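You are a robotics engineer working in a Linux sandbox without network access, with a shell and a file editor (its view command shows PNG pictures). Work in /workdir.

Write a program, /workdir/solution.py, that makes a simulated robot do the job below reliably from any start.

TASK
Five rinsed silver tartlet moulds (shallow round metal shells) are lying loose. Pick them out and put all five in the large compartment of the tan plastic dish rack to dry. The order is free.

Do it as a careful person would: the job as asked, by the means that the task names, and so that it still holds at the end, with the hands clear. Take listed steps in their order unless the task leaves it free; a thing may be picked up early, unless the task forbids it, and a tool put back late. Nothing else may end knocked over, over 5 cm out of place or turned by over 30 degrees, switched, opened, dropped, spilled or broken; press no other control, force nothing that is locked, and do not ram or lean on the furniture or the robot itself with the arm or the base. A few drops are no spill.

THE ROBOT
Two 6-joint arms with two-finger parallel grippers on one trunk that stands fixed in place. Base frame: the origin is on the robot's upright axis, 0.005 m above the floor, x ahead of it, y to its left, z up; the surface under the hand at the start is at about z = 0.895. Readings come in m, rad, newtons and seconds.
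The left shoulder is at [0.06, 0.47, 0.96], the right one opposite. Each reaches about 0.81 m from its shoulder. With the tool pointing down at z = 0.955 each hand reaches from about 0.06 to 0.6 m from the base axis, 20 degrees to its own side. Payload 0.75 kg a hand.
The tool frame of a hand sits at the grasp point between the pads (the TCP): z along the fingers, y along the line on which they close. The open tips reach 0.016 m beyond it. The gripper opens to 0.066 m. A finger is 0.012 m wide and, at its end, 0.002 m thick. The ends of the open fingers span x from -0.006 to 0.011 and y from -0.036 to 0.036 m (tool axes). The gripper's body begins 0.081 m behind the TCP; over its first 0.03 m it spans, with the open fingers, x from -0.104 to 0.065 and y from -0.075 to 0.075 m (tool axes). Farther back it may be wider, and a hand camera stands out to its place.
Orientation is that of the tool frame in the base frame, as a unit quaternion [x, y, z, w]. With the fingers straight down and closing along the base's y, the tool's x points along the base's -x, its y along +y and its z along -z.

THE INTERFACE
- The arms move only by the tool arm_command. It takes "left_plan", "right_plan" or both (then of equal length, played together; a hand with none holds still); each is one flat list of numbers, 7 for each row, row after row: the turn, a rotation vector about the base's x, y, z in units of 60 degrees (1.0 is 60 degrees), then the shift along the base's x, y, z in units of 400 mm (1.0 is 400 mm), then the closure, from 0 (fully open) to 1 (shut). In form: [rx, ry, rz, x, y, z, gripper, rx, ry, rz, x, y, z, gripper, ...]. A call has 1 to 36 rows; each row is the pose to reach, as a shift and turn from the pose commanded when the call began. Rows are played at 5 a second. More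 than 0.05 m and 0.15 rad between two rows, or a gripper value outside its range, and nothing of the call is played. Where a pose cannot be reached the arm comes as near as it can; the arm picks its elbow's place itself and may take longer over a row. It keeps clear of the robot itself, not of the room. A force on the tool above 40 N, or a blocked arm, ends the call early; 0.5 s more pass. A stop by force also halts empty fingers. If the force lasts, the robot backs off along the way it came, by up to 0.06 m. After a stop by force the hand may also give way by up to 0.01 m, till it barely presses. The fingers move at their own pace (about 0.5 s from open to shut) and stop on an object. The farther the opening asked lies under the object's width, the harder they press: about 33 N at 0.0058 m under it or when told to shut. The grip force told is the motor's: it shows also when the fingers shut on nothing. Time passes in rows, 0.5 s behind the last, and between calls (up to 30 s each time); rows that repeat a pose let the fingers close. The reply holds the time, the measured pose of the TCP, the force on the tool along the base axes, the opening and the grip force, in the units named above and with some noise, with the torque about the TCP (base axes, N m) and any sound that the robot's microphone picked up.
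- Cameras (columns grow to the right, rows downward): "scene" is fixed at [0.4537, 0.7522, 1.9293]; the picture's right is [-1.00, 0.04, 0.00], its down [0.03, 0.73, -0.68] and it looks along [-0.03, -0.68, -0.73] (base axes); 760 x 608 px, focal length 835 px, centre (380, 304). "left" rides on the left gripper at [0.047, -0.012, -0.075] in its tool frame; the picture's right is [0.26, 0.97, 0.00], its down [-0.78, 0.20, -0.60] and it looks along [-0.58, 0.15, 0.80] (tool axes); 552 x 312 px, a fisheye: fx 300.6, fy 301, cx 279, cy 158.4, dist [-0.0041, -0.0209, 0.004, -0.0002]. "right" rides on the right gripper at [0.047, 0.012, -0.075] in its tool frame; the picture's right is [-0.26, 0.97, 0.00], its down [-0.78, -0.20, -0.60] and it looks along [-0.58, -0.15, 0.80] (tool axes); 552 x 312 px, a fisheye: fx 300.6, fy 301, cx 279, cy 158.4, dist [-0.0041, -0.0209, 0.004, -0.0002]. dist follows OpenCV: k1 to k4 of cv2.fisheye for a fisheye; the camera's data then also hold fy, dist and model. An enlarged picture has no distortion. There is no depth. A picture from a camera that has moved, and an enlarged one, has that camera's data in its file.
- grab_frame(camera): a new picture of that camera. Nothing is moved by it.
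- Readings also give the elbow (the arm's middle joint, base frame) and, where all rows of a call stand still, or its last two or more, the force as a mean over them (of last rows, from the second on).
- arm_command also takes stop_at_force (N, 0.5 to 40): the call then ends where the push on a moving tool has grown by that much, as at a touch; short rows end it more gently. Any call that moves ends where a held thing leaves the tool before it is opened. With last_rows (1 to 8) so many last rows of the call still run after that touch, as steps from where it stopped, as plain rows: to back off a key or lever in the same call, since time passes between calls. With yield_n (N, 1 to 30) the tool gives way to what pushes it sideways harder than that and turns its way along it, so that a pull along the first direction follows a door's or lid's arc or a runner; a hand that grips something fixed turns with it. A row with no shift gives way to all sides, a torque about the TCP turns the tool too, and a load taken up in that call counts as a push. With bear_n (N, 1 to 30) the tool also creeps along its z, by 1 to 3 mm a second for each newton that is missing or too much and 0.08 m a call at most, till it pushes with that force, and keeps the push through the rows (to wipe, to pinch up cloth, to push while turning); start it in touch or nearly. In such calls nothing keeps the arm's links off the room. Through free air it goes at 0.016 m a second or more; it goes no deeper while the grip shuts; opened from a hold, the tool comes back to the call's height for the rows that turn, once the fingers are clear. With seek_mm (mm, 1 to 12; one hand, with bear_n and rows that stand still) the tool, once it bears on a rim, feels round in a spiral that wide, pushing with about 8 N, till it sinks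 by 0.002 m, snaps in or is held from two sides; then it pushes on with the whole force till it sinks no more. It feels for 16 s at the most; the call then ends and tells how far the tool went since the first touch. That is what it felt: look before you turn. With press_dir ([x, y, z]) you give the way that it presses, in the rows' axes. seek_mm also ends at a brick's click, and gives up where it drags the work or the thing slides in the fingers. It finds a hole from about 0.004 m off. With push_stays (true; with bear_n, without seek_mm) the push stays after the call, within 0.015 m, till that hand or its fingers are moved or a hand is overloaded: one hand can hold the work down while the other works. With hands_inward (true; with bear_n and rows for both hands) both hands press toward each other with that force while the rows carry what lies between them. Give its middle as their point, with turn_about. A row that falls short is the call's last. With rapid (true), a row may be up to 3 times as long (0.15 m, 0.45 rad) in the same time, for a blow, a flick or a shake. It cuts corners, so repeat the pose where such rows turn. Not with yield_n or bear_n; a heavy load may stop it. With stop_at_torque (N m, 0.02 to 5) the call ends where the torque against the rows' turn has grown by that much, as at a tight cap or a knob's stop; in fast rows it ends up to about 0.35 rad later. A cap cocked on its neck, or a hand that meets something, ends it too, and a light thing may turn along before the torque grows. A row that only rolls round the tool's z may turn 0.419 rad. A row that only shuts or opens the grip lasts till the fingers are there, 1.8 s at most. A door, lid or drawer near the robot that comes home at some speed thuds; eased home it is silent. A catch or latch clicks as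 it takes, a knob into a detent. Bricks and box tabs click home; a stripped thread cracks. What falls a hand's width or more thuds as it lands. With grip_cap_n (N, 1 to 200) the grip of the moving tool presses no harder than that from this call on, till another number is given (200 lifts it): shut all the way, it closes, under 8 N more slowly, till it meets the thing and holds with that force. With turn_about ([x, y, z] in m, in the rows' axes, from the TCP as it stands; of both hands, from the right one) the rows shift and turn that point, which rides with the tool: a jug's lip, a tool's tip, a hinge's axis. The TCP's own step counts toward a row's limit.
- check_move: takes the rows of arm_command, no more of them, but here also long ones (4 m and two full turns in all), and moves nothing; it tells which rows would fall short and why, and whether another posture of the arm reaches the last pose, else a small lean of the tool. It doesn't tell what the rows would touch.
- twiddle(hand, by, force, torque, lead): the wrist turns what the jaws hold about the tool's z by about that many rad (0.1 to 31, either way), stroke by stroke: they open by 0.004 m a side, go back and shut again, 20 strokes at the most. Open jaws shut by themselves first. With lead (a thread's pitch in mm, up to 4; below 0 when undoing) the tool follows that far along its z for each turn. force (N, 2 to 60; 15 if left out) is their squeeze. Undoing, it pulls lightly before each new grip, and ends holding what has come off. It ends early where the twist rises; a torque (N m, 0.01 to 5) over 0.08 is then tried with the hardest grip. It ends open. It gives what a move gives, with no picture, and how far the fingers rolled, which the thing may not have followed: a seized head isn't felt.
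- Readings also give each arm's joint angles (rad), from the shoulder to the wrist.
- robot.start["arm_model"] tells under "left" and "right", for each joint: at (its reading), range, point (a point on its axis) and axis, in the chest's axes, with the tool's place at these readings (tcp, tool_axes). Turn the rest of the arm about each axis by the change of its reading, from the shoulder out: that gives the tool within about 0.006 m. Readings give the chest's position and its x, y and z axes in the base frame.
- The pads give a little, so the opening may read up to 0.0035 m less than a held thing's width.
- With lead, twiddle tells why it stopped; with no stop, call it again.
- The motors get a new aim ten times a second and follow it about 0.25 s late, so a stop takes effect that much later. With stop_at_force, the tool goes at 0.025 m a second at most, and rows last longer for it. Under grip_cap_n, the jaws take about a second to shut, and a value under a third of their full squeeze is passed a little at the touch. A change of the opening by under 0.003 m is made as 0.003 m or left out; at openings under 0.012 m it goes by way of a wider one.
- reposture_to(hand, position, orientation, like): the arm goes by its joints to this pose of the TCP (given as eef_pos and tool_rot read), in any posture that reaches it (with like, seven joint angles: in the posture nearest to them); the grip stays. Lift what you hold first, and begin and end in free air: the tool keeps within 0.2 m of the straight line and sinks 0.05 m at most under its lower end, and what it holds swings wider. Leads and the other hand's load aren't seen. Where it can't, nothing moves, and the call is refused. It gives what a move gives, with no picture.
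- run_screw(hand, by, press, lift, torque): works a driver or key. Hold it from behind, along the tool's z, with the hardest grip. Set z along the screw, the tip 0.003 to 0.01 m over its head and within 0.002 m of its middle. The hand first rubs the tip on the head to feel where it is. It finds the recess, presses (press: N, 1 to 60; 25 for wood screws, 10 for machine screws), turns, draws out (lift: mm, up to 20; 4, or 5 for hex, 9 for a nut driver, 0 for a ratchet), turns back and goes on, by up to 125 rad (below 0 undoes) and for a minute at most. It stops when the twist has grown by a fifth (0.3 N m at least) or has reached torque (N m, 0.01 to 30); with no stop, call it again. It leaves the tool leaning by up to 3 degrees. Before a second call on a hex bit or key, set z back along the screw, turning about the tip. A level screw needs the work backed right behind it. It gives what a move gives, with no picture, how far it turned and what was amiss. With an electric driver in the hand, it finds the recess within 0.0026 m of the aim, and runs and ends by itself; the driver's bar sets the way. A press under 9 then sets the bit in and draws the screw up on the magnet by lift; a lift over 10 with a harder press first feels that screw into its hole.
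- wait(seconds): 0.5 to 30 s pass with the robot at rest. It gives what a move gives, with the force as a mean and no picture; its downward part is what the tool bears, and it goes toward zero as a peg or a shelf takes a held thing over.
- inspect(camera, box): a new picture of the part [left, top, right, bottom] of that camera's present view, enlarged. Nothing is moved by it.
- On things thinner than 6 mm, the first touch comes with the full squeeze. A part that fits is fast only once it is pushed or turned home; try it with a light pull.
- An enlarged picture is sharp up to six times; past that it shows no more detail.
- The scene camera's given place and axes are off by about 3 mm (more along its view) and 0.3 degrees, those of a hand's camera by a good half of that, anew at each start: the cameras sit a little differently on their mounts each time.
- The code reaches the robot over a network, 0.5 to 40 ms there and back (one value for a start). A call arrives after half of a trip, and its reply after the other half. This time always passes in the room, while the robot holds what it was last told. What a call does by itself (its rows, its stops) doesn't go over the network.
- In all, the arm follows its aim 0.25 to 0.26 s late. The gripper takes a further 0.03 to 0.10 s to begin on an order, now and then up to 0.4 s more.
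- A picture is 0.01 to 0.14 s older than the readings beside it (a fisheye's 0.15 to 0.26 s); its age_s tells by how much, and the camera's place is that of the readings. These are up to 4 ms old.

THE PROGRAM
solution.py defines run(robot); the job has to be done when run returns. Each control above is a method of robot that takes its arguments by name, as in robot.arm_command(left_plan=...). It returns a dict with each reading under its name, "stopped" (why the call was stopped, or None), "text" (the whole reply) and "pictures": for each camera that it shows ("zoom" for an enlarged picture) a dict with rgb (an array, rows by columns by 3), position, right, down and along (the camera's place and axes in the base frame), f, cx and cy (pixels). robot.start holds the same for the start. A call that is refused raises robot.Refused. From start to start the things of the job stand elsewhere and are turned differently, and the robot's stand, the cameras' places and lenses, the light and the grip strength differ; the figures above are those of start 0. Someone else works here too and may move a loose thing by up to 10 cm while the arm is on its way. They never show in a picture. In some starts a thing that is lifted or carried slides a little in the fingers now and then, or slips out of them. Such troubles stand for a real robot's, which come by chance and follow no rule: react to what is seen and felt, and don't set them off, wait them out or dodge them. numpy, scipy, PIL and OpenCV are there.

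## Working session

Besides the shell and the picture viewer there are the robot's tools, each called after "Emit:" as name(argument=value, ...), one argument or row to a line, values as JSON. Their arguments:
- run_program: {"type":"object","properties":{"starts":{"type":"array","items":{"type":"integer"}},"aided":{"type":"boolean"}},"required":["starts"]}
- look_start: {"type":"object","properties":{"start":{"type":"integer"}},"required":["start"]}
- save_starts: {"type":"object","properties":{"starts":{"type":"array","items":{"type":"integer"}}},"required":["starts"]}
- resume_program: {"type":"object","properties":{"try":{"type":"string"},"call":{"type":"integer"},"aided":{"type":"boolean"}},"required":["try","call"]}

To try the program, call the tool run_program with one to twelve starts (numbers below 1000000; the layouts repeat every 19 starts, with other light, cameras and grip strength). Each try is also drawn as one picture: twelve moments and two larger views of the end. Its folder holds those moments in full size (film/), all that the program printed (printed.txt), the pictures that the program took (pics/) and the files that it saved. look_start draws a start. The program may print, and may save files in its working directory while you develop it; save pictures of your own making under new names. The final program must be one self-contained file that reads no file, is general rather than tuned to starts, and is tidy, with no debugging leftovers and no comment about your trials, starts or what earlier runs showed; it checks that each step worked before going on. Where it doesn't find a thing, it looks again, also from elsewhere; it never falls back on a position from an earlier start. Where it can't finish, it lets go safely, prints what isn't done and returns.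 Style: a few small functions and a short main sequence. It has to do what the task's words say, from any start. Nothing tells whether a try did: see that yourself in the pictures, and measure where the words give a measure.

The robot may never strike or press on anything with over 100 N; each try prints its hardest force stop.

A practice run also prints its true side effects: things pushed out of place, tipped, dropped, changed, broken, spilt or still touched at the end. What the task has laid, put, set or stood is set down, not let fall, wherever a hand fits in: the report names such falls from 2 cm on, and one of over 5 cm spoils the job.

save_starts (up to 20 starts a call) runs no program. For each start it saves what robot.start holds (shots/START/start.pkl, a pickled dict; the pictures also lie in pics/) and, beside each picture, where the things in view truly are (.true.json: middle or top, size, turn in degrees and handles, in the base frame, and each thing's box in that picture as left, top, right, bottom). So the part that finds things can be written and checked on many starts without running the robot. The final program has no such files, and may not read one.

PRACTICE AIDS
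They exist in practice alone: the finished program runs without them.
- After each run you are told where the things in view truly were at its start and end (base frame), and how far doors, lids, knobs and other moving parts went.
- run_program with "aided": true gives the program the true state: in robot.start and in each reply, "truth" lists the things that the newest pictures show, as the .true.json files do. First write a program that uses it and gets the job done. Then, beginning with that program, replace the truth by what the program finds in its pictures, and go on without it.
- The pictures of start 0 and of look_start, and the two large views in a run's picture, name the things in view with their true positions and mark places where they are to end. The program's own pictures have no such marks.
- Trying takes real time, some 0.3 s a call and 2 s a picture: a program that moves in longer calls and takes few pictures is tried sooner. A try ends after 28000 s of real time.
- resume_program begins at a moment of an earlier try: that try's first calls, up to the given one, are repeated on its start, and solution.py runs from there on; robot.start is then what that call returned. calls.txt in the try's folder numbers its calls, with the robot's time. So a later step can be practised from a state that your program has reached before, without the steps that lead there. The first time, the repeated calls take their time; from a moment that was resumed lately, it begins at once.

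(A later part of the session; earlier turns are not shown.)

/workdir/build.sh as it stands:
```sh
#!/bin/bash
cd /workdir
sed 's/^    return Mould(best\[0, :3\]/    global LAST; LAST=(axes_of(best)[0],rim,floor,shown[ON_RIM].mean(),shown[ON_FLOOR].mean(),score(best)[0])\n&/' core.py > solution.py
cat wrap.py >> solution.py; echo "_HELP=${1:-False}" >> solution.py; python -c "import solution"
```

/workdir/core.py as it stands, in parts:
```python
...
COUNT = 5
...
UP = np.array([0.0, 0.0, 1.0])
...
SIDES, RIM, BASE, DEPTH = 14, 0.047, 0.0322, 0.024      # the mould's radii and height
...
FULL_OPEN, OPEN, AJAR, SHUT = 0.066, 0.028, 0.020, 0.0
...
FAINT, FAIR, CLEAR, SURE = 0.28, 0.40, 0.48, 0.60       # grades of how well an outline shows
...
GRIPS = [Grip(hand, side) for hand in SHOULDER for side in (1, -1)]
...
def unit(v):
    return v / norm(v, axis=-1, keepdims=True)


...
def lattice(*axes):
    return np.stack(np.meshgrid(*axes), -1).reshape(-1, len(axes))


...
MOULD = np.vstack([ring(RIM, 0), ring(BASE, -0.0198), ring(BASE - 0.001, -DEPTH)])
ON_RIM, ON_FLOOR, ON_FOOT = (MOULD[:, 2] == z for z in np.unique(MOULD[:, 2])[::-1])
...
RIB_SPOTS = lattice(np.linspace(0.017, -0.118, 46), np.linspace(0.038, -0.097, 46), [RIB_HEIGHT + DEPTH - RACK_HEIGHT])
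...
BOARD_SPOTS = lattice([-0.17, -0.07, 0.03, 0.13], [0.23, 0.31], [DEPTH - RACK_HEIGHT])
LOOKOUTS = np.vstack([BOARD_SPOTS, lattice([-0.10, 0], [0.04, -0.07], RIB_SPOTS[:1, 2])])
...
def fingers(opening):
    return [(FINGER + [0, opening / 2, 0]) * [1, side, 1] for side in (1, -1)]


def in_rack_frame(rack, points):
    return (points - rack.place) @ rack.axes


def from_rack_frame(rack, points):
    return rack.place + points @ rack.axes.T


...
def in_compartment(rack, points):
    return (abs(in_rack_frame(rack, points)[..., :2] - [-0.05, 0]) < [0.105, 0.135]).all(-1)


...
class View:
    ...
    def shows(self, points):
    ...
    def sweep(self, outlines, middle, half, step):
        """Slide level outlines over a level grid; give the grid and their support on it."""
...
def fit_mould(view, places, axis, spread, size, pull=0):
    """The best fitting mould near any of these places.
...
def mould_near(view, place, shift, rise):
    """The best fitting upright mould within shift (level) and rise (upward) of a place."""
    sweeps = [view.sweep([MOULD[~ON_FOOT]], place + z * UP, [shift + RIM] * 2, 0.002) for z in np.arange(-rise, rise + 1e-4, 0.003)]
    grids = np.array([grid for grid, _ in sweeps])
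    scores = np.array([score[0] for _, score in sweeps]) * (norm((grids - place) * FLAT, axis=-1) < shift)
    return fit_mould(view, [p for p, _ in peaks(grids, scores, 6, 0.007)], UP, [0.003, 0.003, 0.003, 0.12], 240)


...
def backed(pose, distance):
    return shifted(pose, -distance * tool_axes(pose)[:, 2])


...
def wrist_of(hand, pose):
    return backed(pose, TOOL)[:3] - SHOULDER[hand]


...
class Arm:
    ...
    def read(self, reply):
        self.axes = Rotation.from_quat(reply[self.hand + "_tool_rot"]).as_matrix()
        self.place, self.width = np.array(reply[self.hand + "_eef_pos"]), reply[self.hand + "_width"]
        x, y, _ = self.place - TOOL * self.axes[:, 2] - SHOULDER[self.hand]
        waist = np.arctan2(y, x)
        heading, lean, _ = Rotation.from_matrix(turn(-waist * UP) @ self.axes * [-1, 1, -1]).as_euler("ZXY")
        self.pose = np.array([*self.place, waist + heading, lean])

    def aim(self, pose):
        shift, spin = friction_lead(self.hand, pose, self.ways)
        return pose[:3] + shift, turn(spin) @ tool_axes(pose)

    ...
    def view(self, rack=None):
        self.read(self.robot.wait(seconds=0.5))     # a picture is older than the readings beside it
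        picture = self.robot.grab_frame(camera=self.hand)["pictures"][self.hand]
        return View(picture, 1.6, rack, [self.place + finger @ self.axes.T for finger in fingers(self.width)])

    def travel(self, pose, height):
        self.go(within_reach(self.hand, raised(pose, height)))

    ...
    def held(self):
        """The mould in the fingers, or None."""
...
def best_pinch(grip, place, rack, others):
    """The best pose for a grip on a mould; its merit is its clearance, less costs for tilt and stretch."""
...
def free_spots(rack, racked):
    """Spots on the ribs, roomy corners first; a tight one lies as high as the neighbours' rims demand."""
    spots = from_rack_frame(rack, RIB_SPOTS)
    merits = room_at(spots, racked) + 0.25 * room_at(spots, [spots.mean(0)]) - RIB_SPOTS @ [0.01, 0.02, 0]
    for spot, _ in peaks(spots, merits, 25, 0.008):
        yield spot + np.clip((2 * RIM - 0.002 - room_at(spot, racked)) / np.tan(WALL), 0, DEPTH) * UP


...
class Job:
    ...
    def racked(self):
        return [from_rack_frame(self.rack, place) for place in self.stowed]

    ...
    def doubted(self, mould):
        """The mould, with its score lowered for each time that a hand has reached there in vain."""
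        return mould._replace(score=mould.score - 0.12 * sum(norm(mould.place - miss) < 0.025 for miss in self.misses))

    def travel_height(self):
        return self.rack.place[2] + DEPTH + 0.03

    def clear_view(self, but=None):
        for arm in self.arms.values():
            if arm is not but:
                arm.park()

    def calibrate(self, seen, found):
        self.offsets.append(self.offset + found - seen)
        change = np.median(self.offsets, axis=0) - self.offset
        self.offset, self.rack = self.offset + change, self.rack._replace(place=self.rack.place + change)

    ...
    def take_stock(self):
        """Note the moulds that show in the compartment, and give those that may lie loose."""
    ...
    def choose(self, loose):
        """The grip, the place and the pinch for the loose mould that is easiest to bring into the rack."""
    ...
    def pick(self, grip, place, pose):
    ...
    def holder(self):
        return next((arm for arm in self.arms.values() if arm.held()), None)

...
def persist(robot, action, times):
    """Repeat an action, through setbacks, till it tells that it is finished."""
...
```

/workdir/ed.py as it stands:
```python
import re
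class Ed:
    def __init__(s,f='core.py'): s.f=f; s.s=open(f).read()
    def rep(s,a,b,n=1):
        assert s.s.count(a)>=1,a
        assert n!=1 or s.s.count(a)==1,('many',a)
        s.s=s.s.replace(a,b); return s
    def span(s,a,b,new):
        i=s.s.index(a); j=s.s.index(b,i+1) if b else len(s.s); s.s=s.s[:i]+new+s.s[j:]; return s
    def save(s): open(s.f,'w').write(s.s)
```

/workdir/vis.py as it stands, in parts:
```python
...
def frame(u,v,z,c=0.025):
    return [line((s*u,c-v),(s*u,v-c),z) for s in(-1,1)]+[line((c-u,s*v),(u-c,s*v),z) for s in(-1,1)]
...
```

```bash
cd /workdir && python - <<'E'
from ed import Ed
e=Ed()
e.rep("[(-0.040, -0.600, -0.1), (0.400, -0.170, 0.3)]","[(-0.055, -0.600, -0.1), (0.400, -0.170, 0.3)]")
e.rep("# Corners of the shut +y finger and points on the gripper's rail and cameras, in the tool frame.","# Corners of the shut +y finger and points on the gripper's rail, its cameras and the wrist, in the tool frame.")
e.rep('''[-0.025, 0, 0.025], [-0.075])])''','''[-0.025, 0, 0.025], [-0.075]),
                  lattice([-0.04, 0, 0.04], [-0.04, 0, 0.04], [-0.14, -0.19, -0.24])])''')
e.span('''    def search(self):''','''    def choose(self''','''    def look_at(self, place, rise):
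        """The mould that the better placed hand's camera finds round a place, or None."""
        above = np.array([*place[:2], self.travel_height()])
        pinches = {grip: best_pinch(grip, above, self.rack, []) for grip in GRIPS}
        grip = max(pinches, key=lambda grip: pinches[grip].merit)
        if pinches[grip].pose is None:
            return None
        arm = self.arms[grip.hand]
        self.clear_view(but=arm)
        arm.opening = FULL_OPEN
        arm.travel(pinches[grip].pose, above[2] + 0.03)
        mould = self.doubted(mould_near(arm.view(self.rack), place, 0.08, rise))
        if mould.score < (CLEAR + SURE) / 2:
            return None
        if in_compartment(self.rack, mould.place):
            self.note_racked(mould.place)
        return mould

    def fallen(self):
        """A mould that has slipped out of a hand; it is taken up again, even if it has landed in the rack."""
        if not self.slips:
            return []
        x, y, _ = self.slips.pop()
        mould = self.look_at(np.array([x, y, self.rack.place[2] + RIB_SPOTS[0, 2]]), 0.045)
        return [mould] if mould else []

    def search(self):
        """Look for missing moulds with the hand cameras; give the first loose one that shows."""
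        for place in from_rack_frame(self.rack, LOOKOUTS):
            mould = len(self.stowed) < COUNT and self.look_at(place, 0.024)
            if mould and not in_compartment(self.rack, mould.place):
                return [mould]
        return []

''')
e.rep('''        self.misses = []        # places where a hand has reached in vain
''','''        self.misses = []        # places where a hand has reached in vain
        self.slips = []         # places where a mould has left a hand
''')
e.rep('''    def note_racked(self, place):
        local = in_rack_frame(self.rack, place)
        self.stowed = [local] + [other for other in self.stowed if norm(other - local) > 0.04]
''','''    def note_empty(self, place):
        self.stowed = [other for other in self.stowed if norm(other - in_rack_frame(self.rack, place)) > 0.04]

    def note_racked(self, place):
        self.note_empty(place)
        self.stowed.insert(0, in_rack_frame(self.rack, place))
''')
e.rep('''            others = [other.place for other in loose if other is not mould]
''','''            others = [place for place in places if norm(place - mould.place) > 0.04]
''')
e.rep('''        plans = []
        for mould in loose:
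''','''        places, plans = [mould.place for mould in loose] + self.racked(), []
        for mould in loose:
''')
e.rep('''        self.misses.pop()
''','''        self.misses.pop()
        self.note_empty(found)
''')
e.rep('''    def holder(self):
        return next((arm for arm in self.arms.values() if arm.held()), None)
''','''    def holder(self):
        """The arm that holds a mould, or None."""
        for arm in self.arms.values():
            if arm.opening == SHUT:
                if arm.held():
                    return arm
                self.slips.append(arm.place + arm.grip.side * RIM * arm.axes[:, 1])
        return None
''')
e.rep('''        if self.opening != SHUT:
            return None
        view, nominal''','''        view, nominal''')
e.rep("loose = self.take_stock() or self.search()\n        if loose:\n","loose = self.fallen() or self.take_stock() or self.search()\n        self.clear_view()\n        if loose:\n")
e.save()
E
./build.sh '"D"'; python t19.py | cut -c1-200
```

```text
  0 [ 563 -131]  | 20  r(-118,-97) l25 g23 s560 | 70 >r(17,38) l31 g29 s526 | 56 >r(17,-97) l31 g17 s546 | 23 >r(-118,38) l31 g9 s468 | 43 >r(-52,-31) l31 g2 s460 room 93
  1 [508 -94]  | 46 >r(-118,-97) l25 g26 s557 | 58 >r(17,38) l31 g29 s511 | 55 >r(17,-97) l31 g23 s545 | 26  l(-118,38) l31 g5 s535 | 72 >r(-52,-31) l31 g6 s462 room 93
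  2 [ 557 -119]  | 46 >r(-118,-97) l25 g23 s550 | 58 >r(17,38) l31 g29 s525 | 56 >r(17,-97) l31 g15 s538 | 57 >r(-118,38) l25 g10 s489 | 36 >r(-52,-31) l31 g4 s462 room 93
  3 [ 541 -140]  | 21  r(-118,-97) l31 g27 s549 | 78 >r(17,38) l31 g29 s502 | 38 >r(17,-97) l31 g24 s531 | 77 >r(-118,38) l31 g9 s440 | 36 >r(-52,-31) l31 g9 s438 room 93
  4 [487 -81]  | 41 >r(-118,-97) l25 g30 s560 | 60 >r(17,38) l31 g29 s503 | 51 >r(17,-97) l31 g30 s551 | 38  l(-118,38) l31 g4 s507 | 32 >r(-52,-31) l31 g6 s473 room 93
  5 [ 518 -127]  | 43 >r(-118,-97) l25 g22 s541 | 59 >r(17,38) l31 g29 s496 | 21 >r(17,-97) l31 g20 s526 | 66 >r(-118,38) l25 g24 s543 | 34 >r(-52,-31) l31 g4 s446 room 93
  6 [598 -94]  | 39 >r(17,-97) l37 g22 s549 | 61 >r(-118,38) l31 g13 s531 | 21 >r(17,38) l37 g28 s558 | 55 >r(-100,-91) l19 g1 s568 | 33 >r(-49,-19) l31 g4 s539 room 87
  7 [ 553 -563]  | 29  r(-118,-97) l31 g30 s445 | 34  r(17,38) l31 g30 s413 | 20  r(17,-97) l31 g30 s453 | 50  r(-118,38) l31 g22 s533 | 32  r(-52,-31) l31 g5 s360 room 93
  8 [ 516 -120]  | 27  r(-118,-97) l25 g34 s546 | 78 >r(17,38) l31 g29 s499 | 75 >r(17,-97) l31 g29 s539 | 27 >r(-118,38) l31 g10 s447 | 57 >r(-52,-31) l31 g6 s450 room 93
  9 [557 -40]  | 44 >r(17,-97) l37 g16 s533 | 59 >r(-118,38) l25 g20 s535 | 54 >r(17,38) l37 g20 s556 | 22 >r(-112,-91) l19 g2 s575 | 30 >r(-46,-28) l31 g3 s531 room 91
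 10 [ 612 -170]  | 28  r(-118,-97) l25 g12 s552 | 67 >r(17,38) l31 g29 s542 | 59 >r(17,-97) l31 g18 s560 | 33 >r(-118,38) l31 g11 s514 | 36 >r(-52,-31) l31 g4 s468 room 93
 11 [ 494 -365]  | 35  r(-118,-97) l31 g21 s398 | 33  r(17,38) l31 g30 s375 | 34  r(17,-97) l31 g26 s402 | 31  r(-118,38) l31 g22 s471 | 31  r(-52,-31) l31 g8 s310 room 93
 12 [ 563 -124]  | 22  r(-118,-97) l25 g14 s547 | 78 >r(17,38) l31 g29 s527 | 77 >r(17,-97) l31 g22 s553 | 31 >r(-118,38) l31 g9 s465 | 30 >r(-52,-31) l31 g7 s462 room 93
 13 [ 562 -171]  | 30  r(-118,-97) l31 g29 s552 | 68 >r(17,38) l31 g29 s504 | 58 >r(17,-97) l31 g25 s535 | 30 >r(-118,38) l25 g11 s472 | 48 >r(-52,-31) l31 g8 s441 room 93
 14 [ 510 -101]  | 42 >r(-118,-97) l25 g30 s561 | 60 >r(17,38) l31 g29 s504 | 53 >r(17,-97) l31 g30 s552 | 29  l(-118,38) l31 g5 s545 | 42 >r(-52,-31) l31 g6 s474 room 93
 15 [ 620 -171]  | 25  r(-118,-97) l31 g6 s563 | 69 >r(17,38) l37 g20 s536 | 57 >r(17,-97) l31 g11 s545 | 26 >r(-118,38) l25 g10 s516 | 63 >r(-52,-31) l31 g4 s490 room 93
 16 [ 538 -203]  | 29  r(-118,-97) l31 g30 s508 | 68 >r(17,38) l31 g29 s464 | 58 >r(17,-97) l31 g26 s493 | 75 >r(-118,38) l25 g30 s542 | 51 >r(-52,-31) l31 g7 s395 room 93
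 17 [ 541 -199]  | 25  r(-118,-97) l31 g30 s532 | 76 >r(17,38) l31 g29 s473 | 23 >r(17,-97) l31 g29 s516 | 78 >r(-118,38) l25 g20 s552 | 27 >r(-52,-31) l31 g4 s426 room 93
 18 [544 -92]  | 46 >r(-118,-97) l25 g25 s559 | 57 >r(17,38) l31 g29 s533 | 56 >r(17,-97) l31 g16 s548 | 67  l(-118,38) l31 g4 s550 | 51 >r(-52,-31) l31 g2 s458 room 93
 20 [508 -94]  | 46 >r(-118,-97) l25 g26 s556 | 58 >r(17,38) l31 g29 s510 | 55 >r(17,-97) l31 g23 s544 | 26  l(-118,38) l31 g5 s534 | 72 >r(-52,-31) l31 g6 s461 room 93
 22 [ 541 -140]  | 22  r(-118,-97) l31 g27 s551 | 78 >r(17,38) l31 g29 s504 | 38 >r(17,-97) l31 g24 s534 | 77 >r(-118,38) l31 g9 s443 | 21 >r(-52,-31) l31 g9 s441 room 93
 23 [ 482 -231]  | 23  r(-118,-97) l31 g30 s477 | 22  r(17,38) l31 g29 s416 | 58 >r(17,-97) l31 g23 s444 | 62 >r(-118,38) l25 g28 s474 | 39 >r(-52,-31) l31 g4 s357 room 93
 25 [ 514 -437]  | 20  r(-118,-97) l31 g21 s399 | 26  r(17,38) l31 g30 s375 | 24  r(17,-97) l31 g26 s404 | 31  r(-118,38) l31 g22 s473 | 17  r(-52,-31) l31 g7 s308 room 93
 26 [ 489 -707]  | 37  r(-118,-97) l31 g30 s423 | 45  r(17,38) l31 g28 s386 | 30  r(17,-97) l31 g25 s441 | 67  r(-118,38) l25 g20 s462 | 35  r(-52,-31) l31 g5 s378 room 93
 28 [ 574 -239]  | 28  r(-118,-97) l31 g30 s524 | 26  r(17,38) l31 g29 s482 | 61 >r(17,-97) l31 g24 s509 | 41 >r(-118,38) l25 g16 s542 | 63 >r(-52,-31) l31 g8 s412 room 93
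 32 [ 562 -171]  | 20  r(-118,-97) l31 g29 s550 | 68 >r(17,38) l31 g29 s501 | 58 >r(17,-97) l31 g25 s532 | 30 >r(-118,38) l25 g11 s470 | 48 >r(-52,-31) l31 g8 s438 room 93
 33 [ 510 -101]  | 42 >r(-118,-97) l25 g30 s561 | 60 >r(17,38) l31 g29 s504 | 53 >r(17,-97) l31 g30 s552 | 29  l(-118,38) l31 g5 s545 | 42 >r(-52,-31) l31 g6 s474 room 93
 37 [544 -92]  | 46 >r(-118,-97) l25 g25 s560 | 57 >r(17,38) l31 g29 s533 | 56 >r(17,-97) l31 g16 s548 | 67  l(-118,38) l31 g4 s550 | 51 >r(-52,-31) l31 g2 s459 room 93
 39 [508 -94]  | 46 >r(-118,-97) l25 g26 s554 | 58 >r(17,38) l31 g29 s508 | 55 >r(17,-97) l31 g23 s542 | 26  l(-118,38) l31 g5 s532 | 72 >r(-52,-31) l31 g6 s459 room 93
 41 [ 541 -140]  | 22  r(-118,-97) l31 g27 s550 | 78 >r(17,38) l31 g29 s502 | 38 >r(17,-97) l31 g24 s532 | 77 >r(-118,38) l31 g9 s441 | 21 >r(-52,-31) l31 g9 s439 room 93
 42 [ 482 -231]  | 23  r(-118,-97) l31 g30 s478 | 22  r(17,38) l31 g29 s417 | 58 >r(17,-97) l31 g23 s445 | 62 >r(-118,38) l25 g28 s474 | 39 >r(-52,-31) l31 g4 s358 room 93
 44 [598 -94]  | 39 >r(17,-97) l37 g22 s549 | 61 >r(-118,38) l31 g13 s531 | 21 >r(17,38) l37 g28 s558 | 55 >r(-106,-97) l19 g2 s577 | 33 >r(-46,-28) l31 g8 s533 room 91
 45 [ 498 -608]  | 36  r(-118,-97) l31 g30 s404 | 22  r(17,38) l31 g30 s374 | 25  r(17,-97) l31 g26 s414 | 54  r(-118,38) l31 g22 s503 | 21  r(-52,-31) l31 g2 s339 room 93
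 47 [ 566 -140]  | 20  r(-118,-97) l25 g17 s547 | 68 >r(17,38) l31 g29 s525 | 59 >r(17,-97) l31 g24 s554 | 31 >r(-118,38) l31 g8 s462 | 45 >r(-52,-31) l31 g8 s462 room 93
 51 [ 562 -171]  | 20  r(-118,-97) l31 g29 s549 | 68 >r(17,38) l31 g29 s501 | 58 >r(17,-97) l31 g25 s532 | 30 >r(-118,38) l25 g11 s469 | 48 >r(-52,-31) l31 g8 s438 room 93
 58 [506   6]  | 41  l(-118,-97) l31 g17 s564 | 59  l(17,38) l31 g30 s541 | 51 >r(17,-97) l31 g9 s551 | 28  l(-118,38) l31 g5 s476 | 58  l(-52,-31) l37 g5 s549 room 93
 66 [557 -40]  | 44 >r(17,-97) l37 g16 s533 | 59 >r(-118,38) l25 g20 s535 | 54 >r(17,38) l37 g20 s556 | 22 >r(-106,-97) l19 g1 s560 | 30 >r(-46,-28) l31 g3 s515 room 91
 77 [506   6]  | 41  l(-118,-97) l31 g17 s564 | 59  l(17,38) l31 g30 s541 | 51 >r(17,-97) l31 g9 s551 | 28  l(-118,38) l31 g5 s476 | 58  l(-52,-31) l37 g5 s549 room 93
 85 [557 -40]  | 44 >r(-118,-97) l19 g1 s566 | 59 >r(17,38) l37 g18 s554 | 54 >r(17,-97) l31 g9 s545 | 21  l(-118,38) l31 g5 s519 | 29 >r(-52,-31) l31 g6 s523 room 93
```

```bash
cd /workdir && cp core.py core_keep.py && sed -i 's/RIB_SPOTS @ \[0.01, 0.02, 0\]/RIB_SPOTS @ [0.02, -0.01, 0]/' core.py && python t19.py | cut -c1-200 | awk 'NR<=19 || $1==58 || $1==66'; cp core_keep.py core.py
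```

```text
  0 [ 563 -131]  | 20  r(-118,38) l25 g17 s483 | 70 >r(17,-97) l31 g29 s523 | 56 >r(-118,-97) l31 g6 s550 | 23 >r(17,38) l31 g29 s528 | 43 >r(-52,-28) l31 g5 s461 room 93
  1 [508 -94]  | 46 >r(-118,38) l31 g16 s464 | 58 >r(17,-97) l31 g24 s499 | 55 >r(-118,-97) l31 g9 s551 | 26 >r(17,38) l31 g27 s511 | 72 >r(-52,-28) l31 g9 s464 room 93
  2 [ 557 -119]  | 46 >r(-118,38) l25 g19 s489 | 58 >r(17,-97) l31 g29 s518 | 56 >r(-118,-97) l31 g6 s536 | 57 >r(17,38) l31 g23 s527 | 36 >r(-52,-28) l31 g3 s451 room 93
  3 [ 541 -140]  | 21  r(-118,38) l25 g22 s471 | 78 >r(17,-97) l31 g26 s489 | 38 >r(-118,-97) l31 g9 s531 | 77 >r(17,38) l31 g28 s504 | 36 >r(-52,-28) l31 g6 s440 room 93
  4 [487 -81]  | 41 >r(-118,38) l25 g20 s464 | 60 >r(17,-97) l31 g29 s504 | 51 >r(-118,-97) l25 g10 s548 | 38 >r(17,38) l31 g29 s503 | 32 >r(-52,-28) l31 g3 s475 room 93
  5 [ 518 -127]  | 43 >r(-118,38) l25 g16 s452 | 59 >r(17,-97) l31 g22 s481 | 21 >r(-118,-97) l31 g11 s552 | 66 >r(17,38) l31 g29 s496 | 34 >r(-52,-28) l31 g6 s448 room 93
  6 [598 -94]  | 39 >r(-118,38) l31 g13 s531 | 61 >r(17,-97) l37 g21 s549 | 21 >r(17,38) l37 g28 s558 | 55 >r(-106,-97) l19 g2 s577 | 33 >r(-49,-25) l31 g8 s533 room 91
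  7 [ 553 -563]  | 29  r(-118,38) l31 g22 s533 | 34  r(17,-97) l31 g29 s432 | 20  r(-118,-97) l31 g23 s508 | 50  r(17,38) l31 g26 s453 | 32  r(-52,-28) l31 g8 s360 room 93
  8 [ 516 -120]  | 27  r(-118,38) l25 g21 s461 | 78 >r(17,-97) l31 g29 s493 | 75 >r(-118,-97) l31 g10 s541 | 27 >r(17,38) l31 g23 s499 | 57 >r(-52,-28) l31 g3 s452 room 93
  9 [557 -40]  | 44 >r(-118,38) l25 g20 s535 | 59 >r(17,-97) l37 g16 s533 | 54 >r(17,38) l37 g20 s556 | 22 >r(-112,-91) l19 g2 s575 | 30 >r(-49,-25) l31 g1 s514 room 91
 10 [ 612 -170]  | 28  r(-118,38) l25 g13 s503 | 67 >r(17,-97) l31 g29 s540 | 59 >r(-118,-97) l31 g9 s556 | 33 >r(17,38) l31 g19 s545 | 36 >r(-52,-28) l31 g7 s469 room 93
 11 [ 494 -365]  | 35  r(-118,38) l31 g24 s471 | 33  r(17,-97) l31 g27 s373 | 34  r(-118,-97) l31 g27 s467 | 31  r(17,38) l31 g29 s399 | 31  r(-52,-28) l31 g8 s477 room 93
 12 [ 563 -124]  | 22  r(-118,38) l25 g19 s496 | 78 >r(17,-97) l31 g23 s511 | 77 >r(-118,-97) l31 g9 s554 | 31 >r(17,38) l31 g29 s529 | 30 >r(-52,-28) l31 g8 s463 room 93
 13 [ 562 -171]  | 30  r(-118,38) l25 g22 s472 | 68 >r(17,-97) l31 g27 s492 | 58 >r(-118,-97) l31 g10 s534 | 30 >r(17,38) l31 g27 s507 | 48 >r(-52,-28) l31 g5 s442 room 93
 14 [ 510 -101]  | 42 >r(-118,38) l25 g20 s465 | 60 >r(17,-97) l31 g29 s505 | 53 >r(-118,-97) l25 g10 s549 | 29 >r(17,38) l31 g29 s504 | 42 >r(-52,-28) l31 g3 s476 room 93
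 15 [ 620 -171]  | 25  r(-118,38) l25 g18 s516 | 69 >r(17,-97) l31 g29 s545 | 57 >r(-118,-97) l31 g6 s563 | 26 >r(17,38) l31 g22 s556 | 63 >r(-52,-28) l31 g3 s479 room 93
 16 [ 538 -203]  | 29  r(-118,38) l25 g34 s542 | 68 >r(17,-97) l31 g28 s456 | 58 >r(-118,-97) l25 g26 s543 | 75 >r(17,38) l31 g28 s475 | 51 >r(-52,-28) l31 g4 s396 room 93
 17 [ 541 -199]  | 25  r(-118,38) l25 g20 s435 | 76 >r(17,-97) l31 g29 s470 | 23 >r(-118,-97) l25 g23 s550 | 78 >r(17,38) l31 g21 s473 | 27 >r(-52,-28) l31 g2 s410 room 93
 18 [544 -92]  | 46 >r(-118,38) l25 g16 s496 | 57 >r(17,-97) l31 g29 s528 | 56 >r(-118,-97) l31 g9 s545 | 67 >r(17,38) l31 g21 s535 | 51 >r(-52,-28) l31 g4 s459 room 93
 58 [506   6]  | 41 >r(-118,38) l25 g21 s538 | 59 >r(17,-97) l37 g15 s540 | 51  l(-118,-97) l31 g9 s551 | 28  l(17,38) l25 g20 s539 | 58  l(-52,-28) l37 g6 s546 room 93
 66 [557 -40]  | 44 >r(-118,38) l25 g20 s535 | 59 >r(17,-97) l37 g16 s533 | 54 >r(17,38) l37 g20 s556 | 22 >r(-106,-97) l19 g1 s560 | 30 >r(-49,-25) l31 g6 s514 room 91
```

```bash
cd /workdir && awk 'length>120{print NR": "$0}' core.py; python - <<'E'
import ast
t=ast.parse(open('/workdir/core.py').read())
print([ (n.name,n.end_lineno-n.lineno+1) for n in ast.walk(t) if isinstance(n,(ast.FunctionDef,ast.ClassDef)) and not ast.get_docstring(n)])
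E
```

```text
266:     sweeps = [view.sweep([MOULD[~ON_FOOT]], place + z * UP, [shift + RIM] * 2, 0.002) for z in np.arange(-rise, rise + 1e-4, 0.003)]
341:     """The pose, drawn level toward the shoulder till the arm is stretched no farther than this and the wrist can bend to it."""
501:     return max((put.merit - 0.008 * (last != grip), last) for last, put in puts.items() if last == grip or last.hand != grip.hand)
755:             ways = [(spot, *best_pinch(arm.grip, spot, self.rack, others)) for spot in from_rack_frame(self.rack, BOARD_SPOTS)]
766:     seen = fit_mould(view, mould.place + lattice(*[[-0.012, 0, 0.012]] * 2, [0]), mould.axis, [0.006, 0.006, 0, 0.05], 180)
[('unit', 2), ('turn', 2), ('lattice', 2), ('ring', 2), ('fingers', 2), ('in_rack_frame', 2), ('from_rack_frame', 2), ('in_compartment', 2), ('tool_axes', 2), ('shifted', 2), ('backed', 2), ('raised', 2), ('wrist_of', 2), ('reachable', 4), ('Arm', 85), ('Job', 239), ('run', 6), ('__init__', 8), ('pixels', 9), ('shows', 9), ('axes_of', 2), ('score', 4), ('score', 2), ('angle', 2), ('__init__', 5), ('read', 7), ('aim', 3), ('play', 6), ('set_jaws', 3), ('view', 4), ('travel', 2), ('__init__', 8), ('racked', 2), ('note_empty', 2), ('note_racked', 3), ('travel_height', 2), ('clear_view', 4), ('calibrate', 4), ('scene_view', 3), ('locate_rack', 6), ('pick', 10)]
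```

```bash
cd /workdir && python - <<'E'
from ed import Ed
e=Ed()
def doc(head,text):
    ind=' '*(len(head)-len(head.lstrip())+4)
    e.rep('\n'+head+'\n','\n'+head+'\n'+ind+'"""'+text+'"""\n'+('\n' if head.startswith('class') else ''))
e.rep('''    sweeps = [view.sweep([MOULD[~ON_FOOT]], place + z * UP, [shift + RIM] * 2, 0.002) for z in np.arange(-rise, rise + 1e-4, 0.003)]
''','''    sweeps = [view.sweep([MOULD[~ON_FOOT]], place + z * UP, [shift + RIM] * 2, 0.002)
              for z in np.arange(-rise, rise + 1e-4, 0.003)]
''')
e.rep("The pose, drawn level toward the shoulder till the arm is stretched no farther than this and the wrist can bend to it.","The pose, drawn level toward the shoulder as far as this stretch and the wrist's bend demand.")
e.rep('''    return max((put.merit - 0.008 * (last != grip), last) for last, put in puts.items() if last == grip or last.hand != grip.hand)
''','''    return max((put.merit - 0.008 * (last != grip), last)
               for last, put in puts.items() if last == grip or last.hand != grip.hand)
''')
e.rep('''            ways = [(spot, *best_pinch(arm.grip, spot, self.rack, others)) for spot in from_rack_frame(self.rack, BOARD_SPOTS)]
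''','''            spots = from_rack_frame(self.rack, BOARD_SPOTS)
            ways = [(spot, *best_pinch(arm.grip, spot, self.rack, others)) for spot in spots]
''')
e.span('def reading_error(','def persist(','')
e.rep('''

# ---------------------------------------------------------------- moving
''','''

def reading_error(view, mould):
    """How far the arm's readings put a held mould beside the line on which the scene camera sees it."""
    places = mould.place + lattice([-0.012, 0, 0.012], [-0.012, 0, 0.012], [0])
    seen = fit_mould(view, places, mould.axis, [0.006, 0.006, 0, 0.05], 180)
    error, sight = mould.place - seen.place, unit(seen.place - view.eye)
    return (error - error @ sight * sight) * (seen.score > 0.24)


# ---------------------------------------------------------------- moving
''')
doc('class Arm:','One arm with its gripper and camera.')
doc('class Job:','What is known of the rack and the moulds, and the steps of the job.')
doc('    def aim(self, pose):','The place and axes to command so that the tool comes to rest at a pose.')
doc('    def travel(self, pose, height):','Move to a pose, or to above it if it lies under this height.')
doc('    def calibrate(self, seen, found):',"Correct the scene camera's place by where a hand has found a mould that it saw.")
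doc('    def pick(self, grip, place, pose):',"Grasp a mould and lift it, clear of the rack's overhanging rim.")
doc('    def clear_view(self, but=None):','Park the arms.')
doc('def backed(pose, distance):','The pose, drawn back along the fingers.')
doc('def wrist_of(hand, pose):','Where the wrist lies, from the shoulder.')
e.save()
E
awk 'length>120{print NR": "$0}' core.py; ./build.sh '"D"'; python -m pyflakes core.py 2>&1 | head; sed -n '/^class Job/,$p' core.py
```

```text
python3.13: No module named pyflakes
class Job:
    """What is known of the rack and the moulds, and the steps of the job."""

    def __init__(self, robot):
        self.robot = robot
        self.arms = {hand: Arm(robot, hand) for hand in SHOULDER}
        self.offset, self.offsets = np.zeros(3), []     # from where the scene camera sees to where the hands find
        self.rack = None
        self.stowed = []        # the moulds in the compartment, in the rack's frame; the last seen comes first
        self.misses = []        # places where a hand has reached in vain
        self.slips = []         # places where a mould has left a hand

    def racked(self):
        return [from_rack_frame(self.rack, place) for place in self.stowed]

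    def note_empty(self, place):
        self.stowed = [other for other in self.stowed if norm(other - in_rack_frame(self.rack, place)) > 0.04]

    def note_racked(self, place):
        self.note_empty(place)
        self.stowed.insert(0, in_rack_frame(self.rack, place))

    def doubted(self, mould):
        """The mould, with its score lowered for each time that a hand has reached there in vain."""
        return mould._replace(score=mould.score - 0.12 * sum(norm(mould.place - miss) < 0.025 for miss in self.misses))

    def travel_height(self):
        return self.rack.place[2] + DEPTH + 0.03

    def clear_view(self, but=None):
        """Park the arms."""
        for arm in self.arms.values():
            if arm is not but:
                arm.park()

    def calibrate(self, seen, found):
        """Correct the scene camera's place by where a hand has found a mould that it saw."""
        self.offsets.append(self.offset + found - seen)
        change = np.median(self.offsets, axis=0) - self.offset
        self.offset, self.rack = self.offset + change, self.rack._replace(place=self.rack.place + change)

    def scene_view(self):
        picture = self.robot.grab_frame(camera="scene")["pictures"]["scene"]
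        return View({**picture, "position": picture["position"] + self.offset}, 0.8)

    def overviews(self):
        """Views of the counter: the scene camera's, then the hand cameras' from high up."""
        yield self.scene_view()
        for hand, y in (("right", -0.15), ("right", -0.45), ("left", 0.15)):
            self.arms[hand].go(np.array([0.30, y, 1.16, 0, 0]))
            view = self.arms[hand].view()
            self.clear_view()
            yield view

    def locate_rack(self):
        for view in self.overviews():
            rack = find_rack(view, np.array([0.55, -0.15, COUNTER + RACK_HEIGHT]), (0.45, 0.8))
            if rack.score > CLEAR:
                return rack
        raise Setback("the rack is not in sight")

    def scene(self):
        """A new view of the scene camera; the rack is followed in it."""
        before = self.rack or self.locate_rack()
        view = self.scene_view()
        rack = find_rack(view, before.place, (0.33, 0.33), loyalty=0.1)
        if norm(rack.place - before.place) < 0.012:
            rack = rack._replace(place=(rack.place + 2 * before.place) / 3)
        view.rack = self.rack = rack
        return view

    def take_stock(self):
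        """Note the moulds that show in the compartment, and give those that may lie loose."""
        view = self.scene()
        for mould in find_moulds(view, on_ribs=True):
            if mould.score > CLEAR:
                self.note_racked(mould.place)
        found = [self.doubted(mould) for mould in find_moulds(view, on_ribs=False)]
        del self.stowed[max(COUNT - sum(mould.score > SURE for mould in found), 0):]
        likely = from_rack_frame(self.rack, BOARD_SPOTS) if len(self.stowed) < COUNT else []
        return [mould for mould in found if mould.score > (FAINT if room_at(mould.place, likely) < 0.09 else SURE)]

    def look_at(self, place, rise):
        """The mould that the better placed hand's camera finds round a place, or None."""
        above = np.array([*place[:2], self.travel_height()])
        pinches = {grip: best_pinch(grip, above, self.rack, []) for grip in GRIPS}
        grip = max(pinches, key=lambda grip: pinches[grip].merit)
        if pinches[grip].pose is None:
            return None
        arm = self.arms[grip.hand]
        self.clear_view(but=arm)
        arm.opening = FULL_OPEN
        arm.travel(pinches[grip].pose, above[2] + 0.03)
        mould = self.doubted(mould_near(arm.view(self.rack), place, 0.08, rise))
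        if mould.score < (CLEAR + SURE) / 2:
            return None
        if in_compartment(self.rack, mould.place):
            self.note_racked(mould.place)
        return mould

    def fallen(self):
        """A mould that has slipped out of a hand; it is taken up again, even if it has landed in the rack."""
        if not self.slips:
            return []
        x, y, _ = self.slips.pop()
        mould = self.look_at(np.array([x, y, self.rack.place[2] + RIB_SPOTS[0, 2]]), 0.045)
        return [mould] if mould else []

    def search(self):
        """Look for missing moulds with the hand cameras; give the first loose one that shows."""
        for place in from_rack_frame(self.rack, LOOKOUTS):
            mould = len(self.stowed) < COUNT and self.look_at(place, 0.024)
            if mould and not in_compartment(self.rack, mould.place):
                return [mould]
        return []

    def choose(self, loose):
        """The grip, the place and the pinch for the loose mould that is easiest to bring into the rack."""
        _, puts = ways_to_put(self.rack, self.racked())
        places, plans = [mould.place for mould in loose] + self.racked(), []
        for mould in loose:
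            others = [place for place in places if norm(place - mould.place) > 0.04]
            for grip in GRIPS:
                merit, pose = best_pinch(grip, mould.place, self.rack, others)
                plans.append((merit + best_put(puts, grip)[0] + 0.2 * min(mould.score, CLEAR), grip, mould.place, pose))
        merit, *plan = max(plans, key=lambda plan: plan[0])
        if merit == -np.inf:
            self.misses += [mould.place for mould in loose]
            raise Setback("no loose mould is within reach")
        return plan

    def grasp(self, grip, place, pose):
        """Close in on a mould by the hand's camera and pinch its wall; give the place where it was found."""
        arm = self.arms[grip.hand]
        arm.opening, arm.grip = OPEN, grip
        arm.travel(backed(pose, 0.06), self.travel_height())
        for back, shift, rise in ((0.06, 0.035, 0.024), (0.03, 0.012, 0.009)):
            arm.go(backed(pose, back), 0.012)
            mould = mould_near(arm.view(self.rack), place, shift, rise)
            if mould.score < FAIR:
                raise Setback(f"the {arm.hand} hand does not find the mould")
            place, pose = mould.place, pinch(mould.place, *pose[3:], mould.axis)
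        arm.land(pose)
        arm.set_jaws(SHUT)
        if arm.width < EMPTY:
            arm.set_jaws(OPEN)
            raise Setback(f"the {arm.hand} hand shut on nothing")
        return place

    def pick(self, grip, place, pose):
        """Grasp a mould and lift it, clear of the rack's overhanging rim."""
        arm = self.arms[grip.hand]
        self.misses.append(place)
        found = self.grasp(grip, place, pose)
        self.misses.pop()
        self.note_empty(found)
        gap, outward = beside_rack(self.rack, place)
        self.calibrate(place, found)
        arm.go(shifted(arm.pose, 0.035 * UP + np.clip(RIM + 0.022 - gap, 0, 0.022) * outward), 0.008)
        arm.travel(arm.pose, self.travel_height())

    def carry(self, arm, pose):
        """Bring the held mould over a pose, round what stands in the small compartment."""
        if arm.place[2] < self.travel_height() - 0.015:
            arm.travel(arm.pose, self.travel_height())
        behind = in_rack_frame(self.rack, arm.place)[0] + 0.03
        if behind > 0 and not in_compartment(self.rack, arm.place):
            arm.travel(shifted(arm.pose, -behind * self.rack.axes[:, 0]), self.travel_height())
        arm.travel(pose, self.travel_height())

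    def pass_over(self, giver, grip):
        """Hold the mould out between the shoulders, and take it there with the other hand."""
        place = from_rack_frame(self.rack, np.array([-0.13, np.clip(-self.rack.place[1], -0.05, 0.28), DEPTH + 0.03]))
        place[0] = min(place[0], 0.47)
        self.carry(giver, passing_pinch(giver.grip, place))
        place = giver.load().place
        self.grasp(grip, place, passing_pinch(grip, place))
        giver.park()

    def put(self, arm, spot, pose):
        """Set the held mould down at a spot; give the place where it is seen afterwards."""
        local = in_rack_frame(self.rack, spot)
        self.carry(arm, pose)
        arm.travel(pose, self.travel_height() - 0.015)
        view, mould = self.scene(), arm.load()
        if norm(from_rack_frame(self.rack, local) - spot) > 0.02:
            raise Setback("the rack has been moved")
        spot, error = from_rack_frame(self.rack, local), reading_error(view, mould)
        sag = BASE * norm(mould.axis[:2]) + DEPTH * (mould.axis[2] - 1)
        pose = shifted(arm.pose, spot + error + sag * UP - mould.place)
        arm.go(shifted(pose, 0.03 * UP), 0.012)
        arm.land(pose)
        arm.set_jaws(AJAR)
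        arm.go(backed(arm.pose, 0.035), 0.008)
        mould = mould_near(arm.view(self.rack), spot + error, 0.02, 0.012)
        if mould.score < FAIR:
            raise Setback("the mould is not seen where it was set down")
        return mould.place - error

    def deliver(self, arm):
        """Put the held mould into the rack, or pass it to the hand that is better placed for that."""
        self.scene()
        spot, puts = ways_to_put(self.rack, self.racked())
        _, grip = best_put(puts, arm.grip)
        if grip == arm.grip:
            self.note_racked(self.put(arm, spot, puts[grip].pose))
        else:
            self.pass_over(arm, grip)

    def holder(self):
        """The arm that holds a mould, or None."""
        for arm in self.arms.values():
            if arm.opening == SHUT:
                if arm.held():
                    return arm
                self.slips.append(arm.place + arm.grip.side * RIM * arm.axes[:, 1])
        return None

    def step(self):
        """Do whatever comes next; tell whether nothing was left to do."""
        holder = self.holder()
        self.clear_view(but=holder)
        if holder:
            self.deliver(holder)
            return False
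        loose = self.fallen() or self.take_stock() or self.search()
        self.clear_view()
        if loose:
            self.pick(*self.choose(loose))
        return not loose

    def let_go(self):
        """Set a mould that is still held down on a free part of the drainboard, and draw both hands clear."""
        arm = self.holder()
        self.clear_view(but=arm)
        if arm:
            others = [mould.place for mould in self.take_stock()]
            spots = from_rack_frame(self.rack, BOARD_SPOTS)
            ways = [(spot, *best_pinch(arm.grip, spot, self.rack, others)) for spot in spots]
            spot, _, pose = max(ways, key=lambda way: 10 * min(room_at(way[0], others), 2 * RIM) + way[1])
            if pose is None:
                raise Setback(f"the {arm.hand} hand finds no place to set its mould down")
            self.put(arm, spot, pose)
            arm.park()
        return True


def persist(robot, action, times):
    """Repeat an action, through setbacks, till it tells that it is finished."""
    for _ in range(times):
        try:
            if action():
                return
        except (Setback, robot.Refused) as setback:
            print(setback)


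def run(robot):
    job = Job(robot)
    persist(robot, job.step, 40)
    persist(robot, job.let_go, 4)
    if len(job.stowed) < COUNT:
        print(f"Not done: {COUNT - len(job.stowed)} of the {COUNT} moulds have not been seen in the large compartment.")
```

Emit:
run_program(
  starts=[130,132,133,139],
  aided=true,
)

```text
start 130: the program ran to its end; ended at 624 s after 339 calls; force stops 0; side effects: mould4 was dropped, not set down; mould3 was dropped, not set down; tartlet mould was let fall 8 cm into its place; tartlet mould was let fall 4 cm into its place; tartlet mould was let fall 7 cm into its place; picture: runs/022_start130/film.png
truly, at the start (base frame, m): tartlet mould middle [0.323, 0.139, 0.921], turned -89.0 degrees; dish rack top [0.442, -0.114, 0.913], turned -79.0 degrees; tartlet mould middle [0.359, 0.223, 0.921], turned -86.0 degrees; tartlet mould middle [0.416, 0.132, 0.921], turned -85.0 degrees; tartlet mould middle [0.464, 0.228, 0.921], turned -86.0 degrees; tartlet mould middle [0.61, 0.16, 0.921], turned -20.0 degrees; microwave door middle [0.535, -0.453, 1.05], turned to 0.0 degrees (shut 0.0, open 100.0); chopping board middle [0.661, -0.495, 1.188], turned -84.0 degrees; cheese board middle [0.661, -0.495, 1.203], turned -89.0 degrees; scouring pad middle [0.577, 0.008, 0.971], turned -79.0 degrees; microwave turntable middle [0.686, -0.451, 0.955], turned to 0.0 degrees (shut 0.0, open 90.0)
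truly, at the end (base frame, m): tartlet mould middle [0.356, 0.019, 0.94], turned -99.0 degrees; dish rack top [0.451, -0.078, 0.913], turned -84.0 degrees; tartlet mould middle [0.38, -0.172, 0.961], turned 118.0 degrees; tartlet mould middle [0.487, -0.17, 0.961], turned 110.0 degrees; tartlet mould middle [0.371, -0.009, 0.953], turned -136.0 degrees; tartlet mould middle [0.51, -0.063, 0.961], turned -71.0 degrees; dish rack middle [0.49, -0.074, 0.948], turned -84.0 degrees
truly, parts that move: microwave door turns from 0 (shut) to 100 (open) degrees: 0 at the start, 0 to 0 on the way, 0 at the end; microwave turntable turns from 0 (shut) to 90 (open) degrees: 0 at the start, 0 to 0 on the way, 0 at the end; dishwasher power button slides from 0 (shut) to 3 (open) mm: -0 at the start, -0 to -0 on the way, -0 at the end; tap spout turns from -20 (shut) to 75 (open) degrees: 0 at the start, 0 to 0 on the way, 0 at the end; tap lever turns from 0 (shut) to 28 (open) degrees: -0 at the start, -0 to -0 on the way, -0 at the end

start 132: the program ran to its end; ended at 517 s after 278 calls; force stops 0; side effects: mould1 was dropped, not set down; tartlet mould was let fall 5 cm into its place; tartlet mould was let fall 8 cm into its place; picture: runs/022_start132/film.png
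truly, at the start (base frame, m): tartlet mould middle [0.341, 0.154, 0.92], turned -89.0 degrees; dish rack top [0.505, -0.102, 0.912], turned -76.0 degrees; tartlet mould middle [0.377, 0.239, 0.92], turned -86.0 degrees; tartlet mould middle [0.434, 0.148, 0.92], turned -85.0 degrees; tartlet mould middle [0.482, 0.244, 0.92], turned -86.0 degrees; tartlet mould middle [0.538, 0.158, 0.92], turned -86.0 degrees; microwave door middle [0.555, -0.437, 1.049], turned to 0.0 degrees (shut 0.0, open 100.0); microwave power dial middle [0.544, -0.663, 1.103], turned to 180.0 degrees (shut 0.0, open 180.0); microwave timer dial middle [0.544, -0.663, 1.004], turned to 0.0 degrees (shut 0.0, open 300.0); chopping board middle [0.68, -0.479, 1.188], turned -84.0 degrees; cheese board middle [0.68, -0.479, 1.202], turned -89.0 degrees; scouring pad middle [0.632, 0.027, 0.97], turned -76.0 degrees
truly, at the end (base frame, m): tartlet mould middle [0.407, 0.004, 0.961], turned -115.0 degrees; dish rack top [0.505, -0.102, 0.912], turned -76.0 degrees; tartlet mould middle [0.422, -0.03, 0.942], turned -82.0 degrees; tartlet mould middle [0.462, -0.214, 0.96], turned 125.0 degrees; tartlet mould middle [0.58, -0.187, 0.96], turned 147.0 degrees; tartlet mould middle [0.553, -0.054, 0.96], turned 159.0 degrees
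truly, parts that move: microwave door turns from 0 (shut) to 100 (open) degrees: 0 at the start, 0 to 0 on the way, 0 at the end; microwave power dial turns from 0 (shut) to 180 (open) degrees: 180 at the start, 180 to 180 on the way, 180 at the end; microwave timer dial turns from 0 (shut) to 300 (open) degrees: 0 at the start, 0 to 0 on the way, 0 at the end; dishwasher power button slides from 0 (shut) to 3 (open) mm: -0 at the start, -0 to -0 on the way, -0 at the end; dishwasher start button slides from 0 (shut) to 3 (open) mm: -0 at the start, -0 to -0 on the way, -0 at the end; quick wash button slides from 0 (shut) to 3 (open) mm: -0 at the start, -0 to -0 on the way, -0 at the end; tap spout turns from -20 (shut) to 75 (open) degrees: 0 at the start, 0 to 0 on the way, 0 at the end; tap lever turns from 0 (shut) to 28 (open) degrees: -0 at the start, -0 to -0 on the way, -0 at the end

start 133: the program ran to its end; ended at 583 s after 320 calls; force stops 0; side effects: none; picture: runs/022_start133/film.png
truly, at the start (base frame, m): tartlet mould middle [0.388, 0.088, 0.917], turned -92.0 degrees; dish rack top [0.523, -0.132, 0.909], turned -89.0 degrees; tartlet mould middle [0.43, 0.17, 0.917], turned -89.0 degrees; tartlet mould middle [0.482, 0.075, 0.917], turned -89.0 degrees; tartlet mould middle [0.535, 0.168, 0.917], turned -89.0 degrees; tartlet mould middle [0.673, 0.139, 0.917], turned 89.0 degrees; microwave door middle [0.566, -0.515, 1.045], turned to 0.0 degrees (shut 0.0, open 100.0); microwave power dial middle [0.541, -0.74, 1.1], turned to 180.0 degrees (shut 0.0, open 180.0); microwave timer dial middle [0.541, -0.74, 1.001], turned to 0.0 degrees (shut 0.0, open 300.0); chopping board middle [0.688, -0.565, 1.184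], turned -87.0 degrees; cheese board middle [0.688, -0.565, 1.198], turned -92.0 degrees
truly, at the end (base frame, m): tartlet mould middle [0.445, -0.228, 0.956], turned 112.0 degrees; dish rack top [0.519, -0.132, 0.909], turned -90.0 degrees; tartlet mould middle [0.572, -0.092, 0.956], turned -164.0 degrees; tartlet mould middle [0.438, -0.087, 0.956], turned -112.0 degrees; tartlet mould middle [0.578, -0.228, 0.956], turned 119.0 degrees; tartlet mould middle [0.501, -0.153, 0.956], turned -22.0 degrees; dishwasher start button middle [0.32, -0.254, 0.724], slid to -0.0 (shut 0.0, open 0.003)
truly, parts that move: microwave door turns from 0 (shut) to 100 (open) degrees: 0 at the start, 0 to 0 on the way, 0 at the end; microwave power dial turns from 0 (shut) to 180 (open) degrees: 180 at the start, 180 to 180 on the way, 180 at the end; microwave timer dial turns from 0 (shut) to 300 (open) degrees: 0 at the start, 0 to 0 on the way, 0 at the end; quick wash button slides from 0 (shut) to 3 (open) mm: -0 at the start, -0 to -0 on the way, -0 at the end; eco button slides from 0 (shut) to 3 (open) mm: -0 at the start, -0 to -0 on the way, -0 at the end; dishwasher power button slides from 0 (shut) to 3 (open) mm: -0 at the start, -0 to -0 on the way, -0 at the end; microwave turntable turns from 0 (shut) to 90 (open) degrees: 0 at the start, 0 to 0 on the way, 0 at the end; tap spout turns from -20 (shut) to 75 (open) degrees: 0 at the start, 0 to 0 on the way, 0 at the end

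start 139: the program ran to its end; ended at 423 s after 222 calls; force stops 0; side effects: none; picture: runs/022_start139/film.png
truly, at the start (base frame, m): tartlet mould middle [0.364, -0.2, 0.913], turned -98.0 degrees; dish rack top [0.474, -0.433, 0.905], turned -96.0 degrees; tartlet mould middle [0.414, -0.123, 0.913], turned -96.0 degrees; tartlet mould middle [0.455, -0.222, 0.913], turned -95.0 degrees; tartlet mould middle [0.518, -0.136, 0.913], turned -96.0 degrees; tartlet mould middle [0.652, -0.198, 0.913], turned -70.0 degrees; washing-up liquid cap middle [0.633, 0.483, 1.08], turned -106.0 degrees; dish rack middle [0.514, -0.437, 0.94], turned -96.0 degrees; washing-up liquid bottle middle [0.633, 0.483, 0.984], turned -106.0 degrees; scouring pad middle [0.638, -0.353, 0.963], turned -96.0 degrees; coffee filter middle [0.667, 0.664, 1.144], turned -100.0 degrees; coffee maker switch middle [0.584, 0.626, 0.914], turned to -10.0 degrees (shut -10.0, open 10.0); coffee jug middle [0.647, 0.668, 0.998], turned 170.0 degrees; steel beaker middle [0.63, -0.468, 0.958], turned -96.0 degrees
truly, at the end (base frame, m): tartlet mould middle [0.388, -0.523, 0.953], turned 147.0 degrees; dish rack top [0.473, -0.433, 0.905], turned -96.0 degrees; tartlet mould middle [0.535, -0.404, 0.953], turned -109.0 degrees; tartlet mould middle [0.525, -0.54, 0.953], turned -118.0 degrees; tartlet mould middle [0.4, -0.388, 0.953], turned 18.0 degrees; tartlet mould middle [0.464, -0.466, 0.953], turned -78.0 degrees; dishwasher power button middle [0.284, -0.274, 0.72], slid to -0.0 (shut 0.0, open 0.003); eco button middle [0.272, -0.403, 0.72], slid to -0.0 (shut 0.0, open 0.003)
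truly, parts that move: coffee maker switch turns from -10 (shut) to 10 (open) degrees: -10 at the start, -10 to -10 on the way, -10 at the end; dishwasher power button slides from 0 (shut) to 3 (open) mm: -0 at the start, -0 to -0 on the way, -0 at the end; microwave door turns from 0 (shut) to 100 (open) degrees: 0 at the start, 0 to 0 on the way, 0 at the end; microwave turntable turns from 0 (shut) to 90 (open) degrees: 0 at the start, 0 to 0 on the way, 0 at the end; tap spout turns from -20 (shut) to 75 (open) degrees: 0 at the start, 0 to 0 on the way, 0 at the end; tap lever turns from 0 (shut) to 28 (open) degrees: -0 at the start, -0 to -0 on the way, -0 at the end; eco button slides from 0 (shut) to 3 (open) mm: -0 at the start, -0 to -0 on the way, -0 at the end
```

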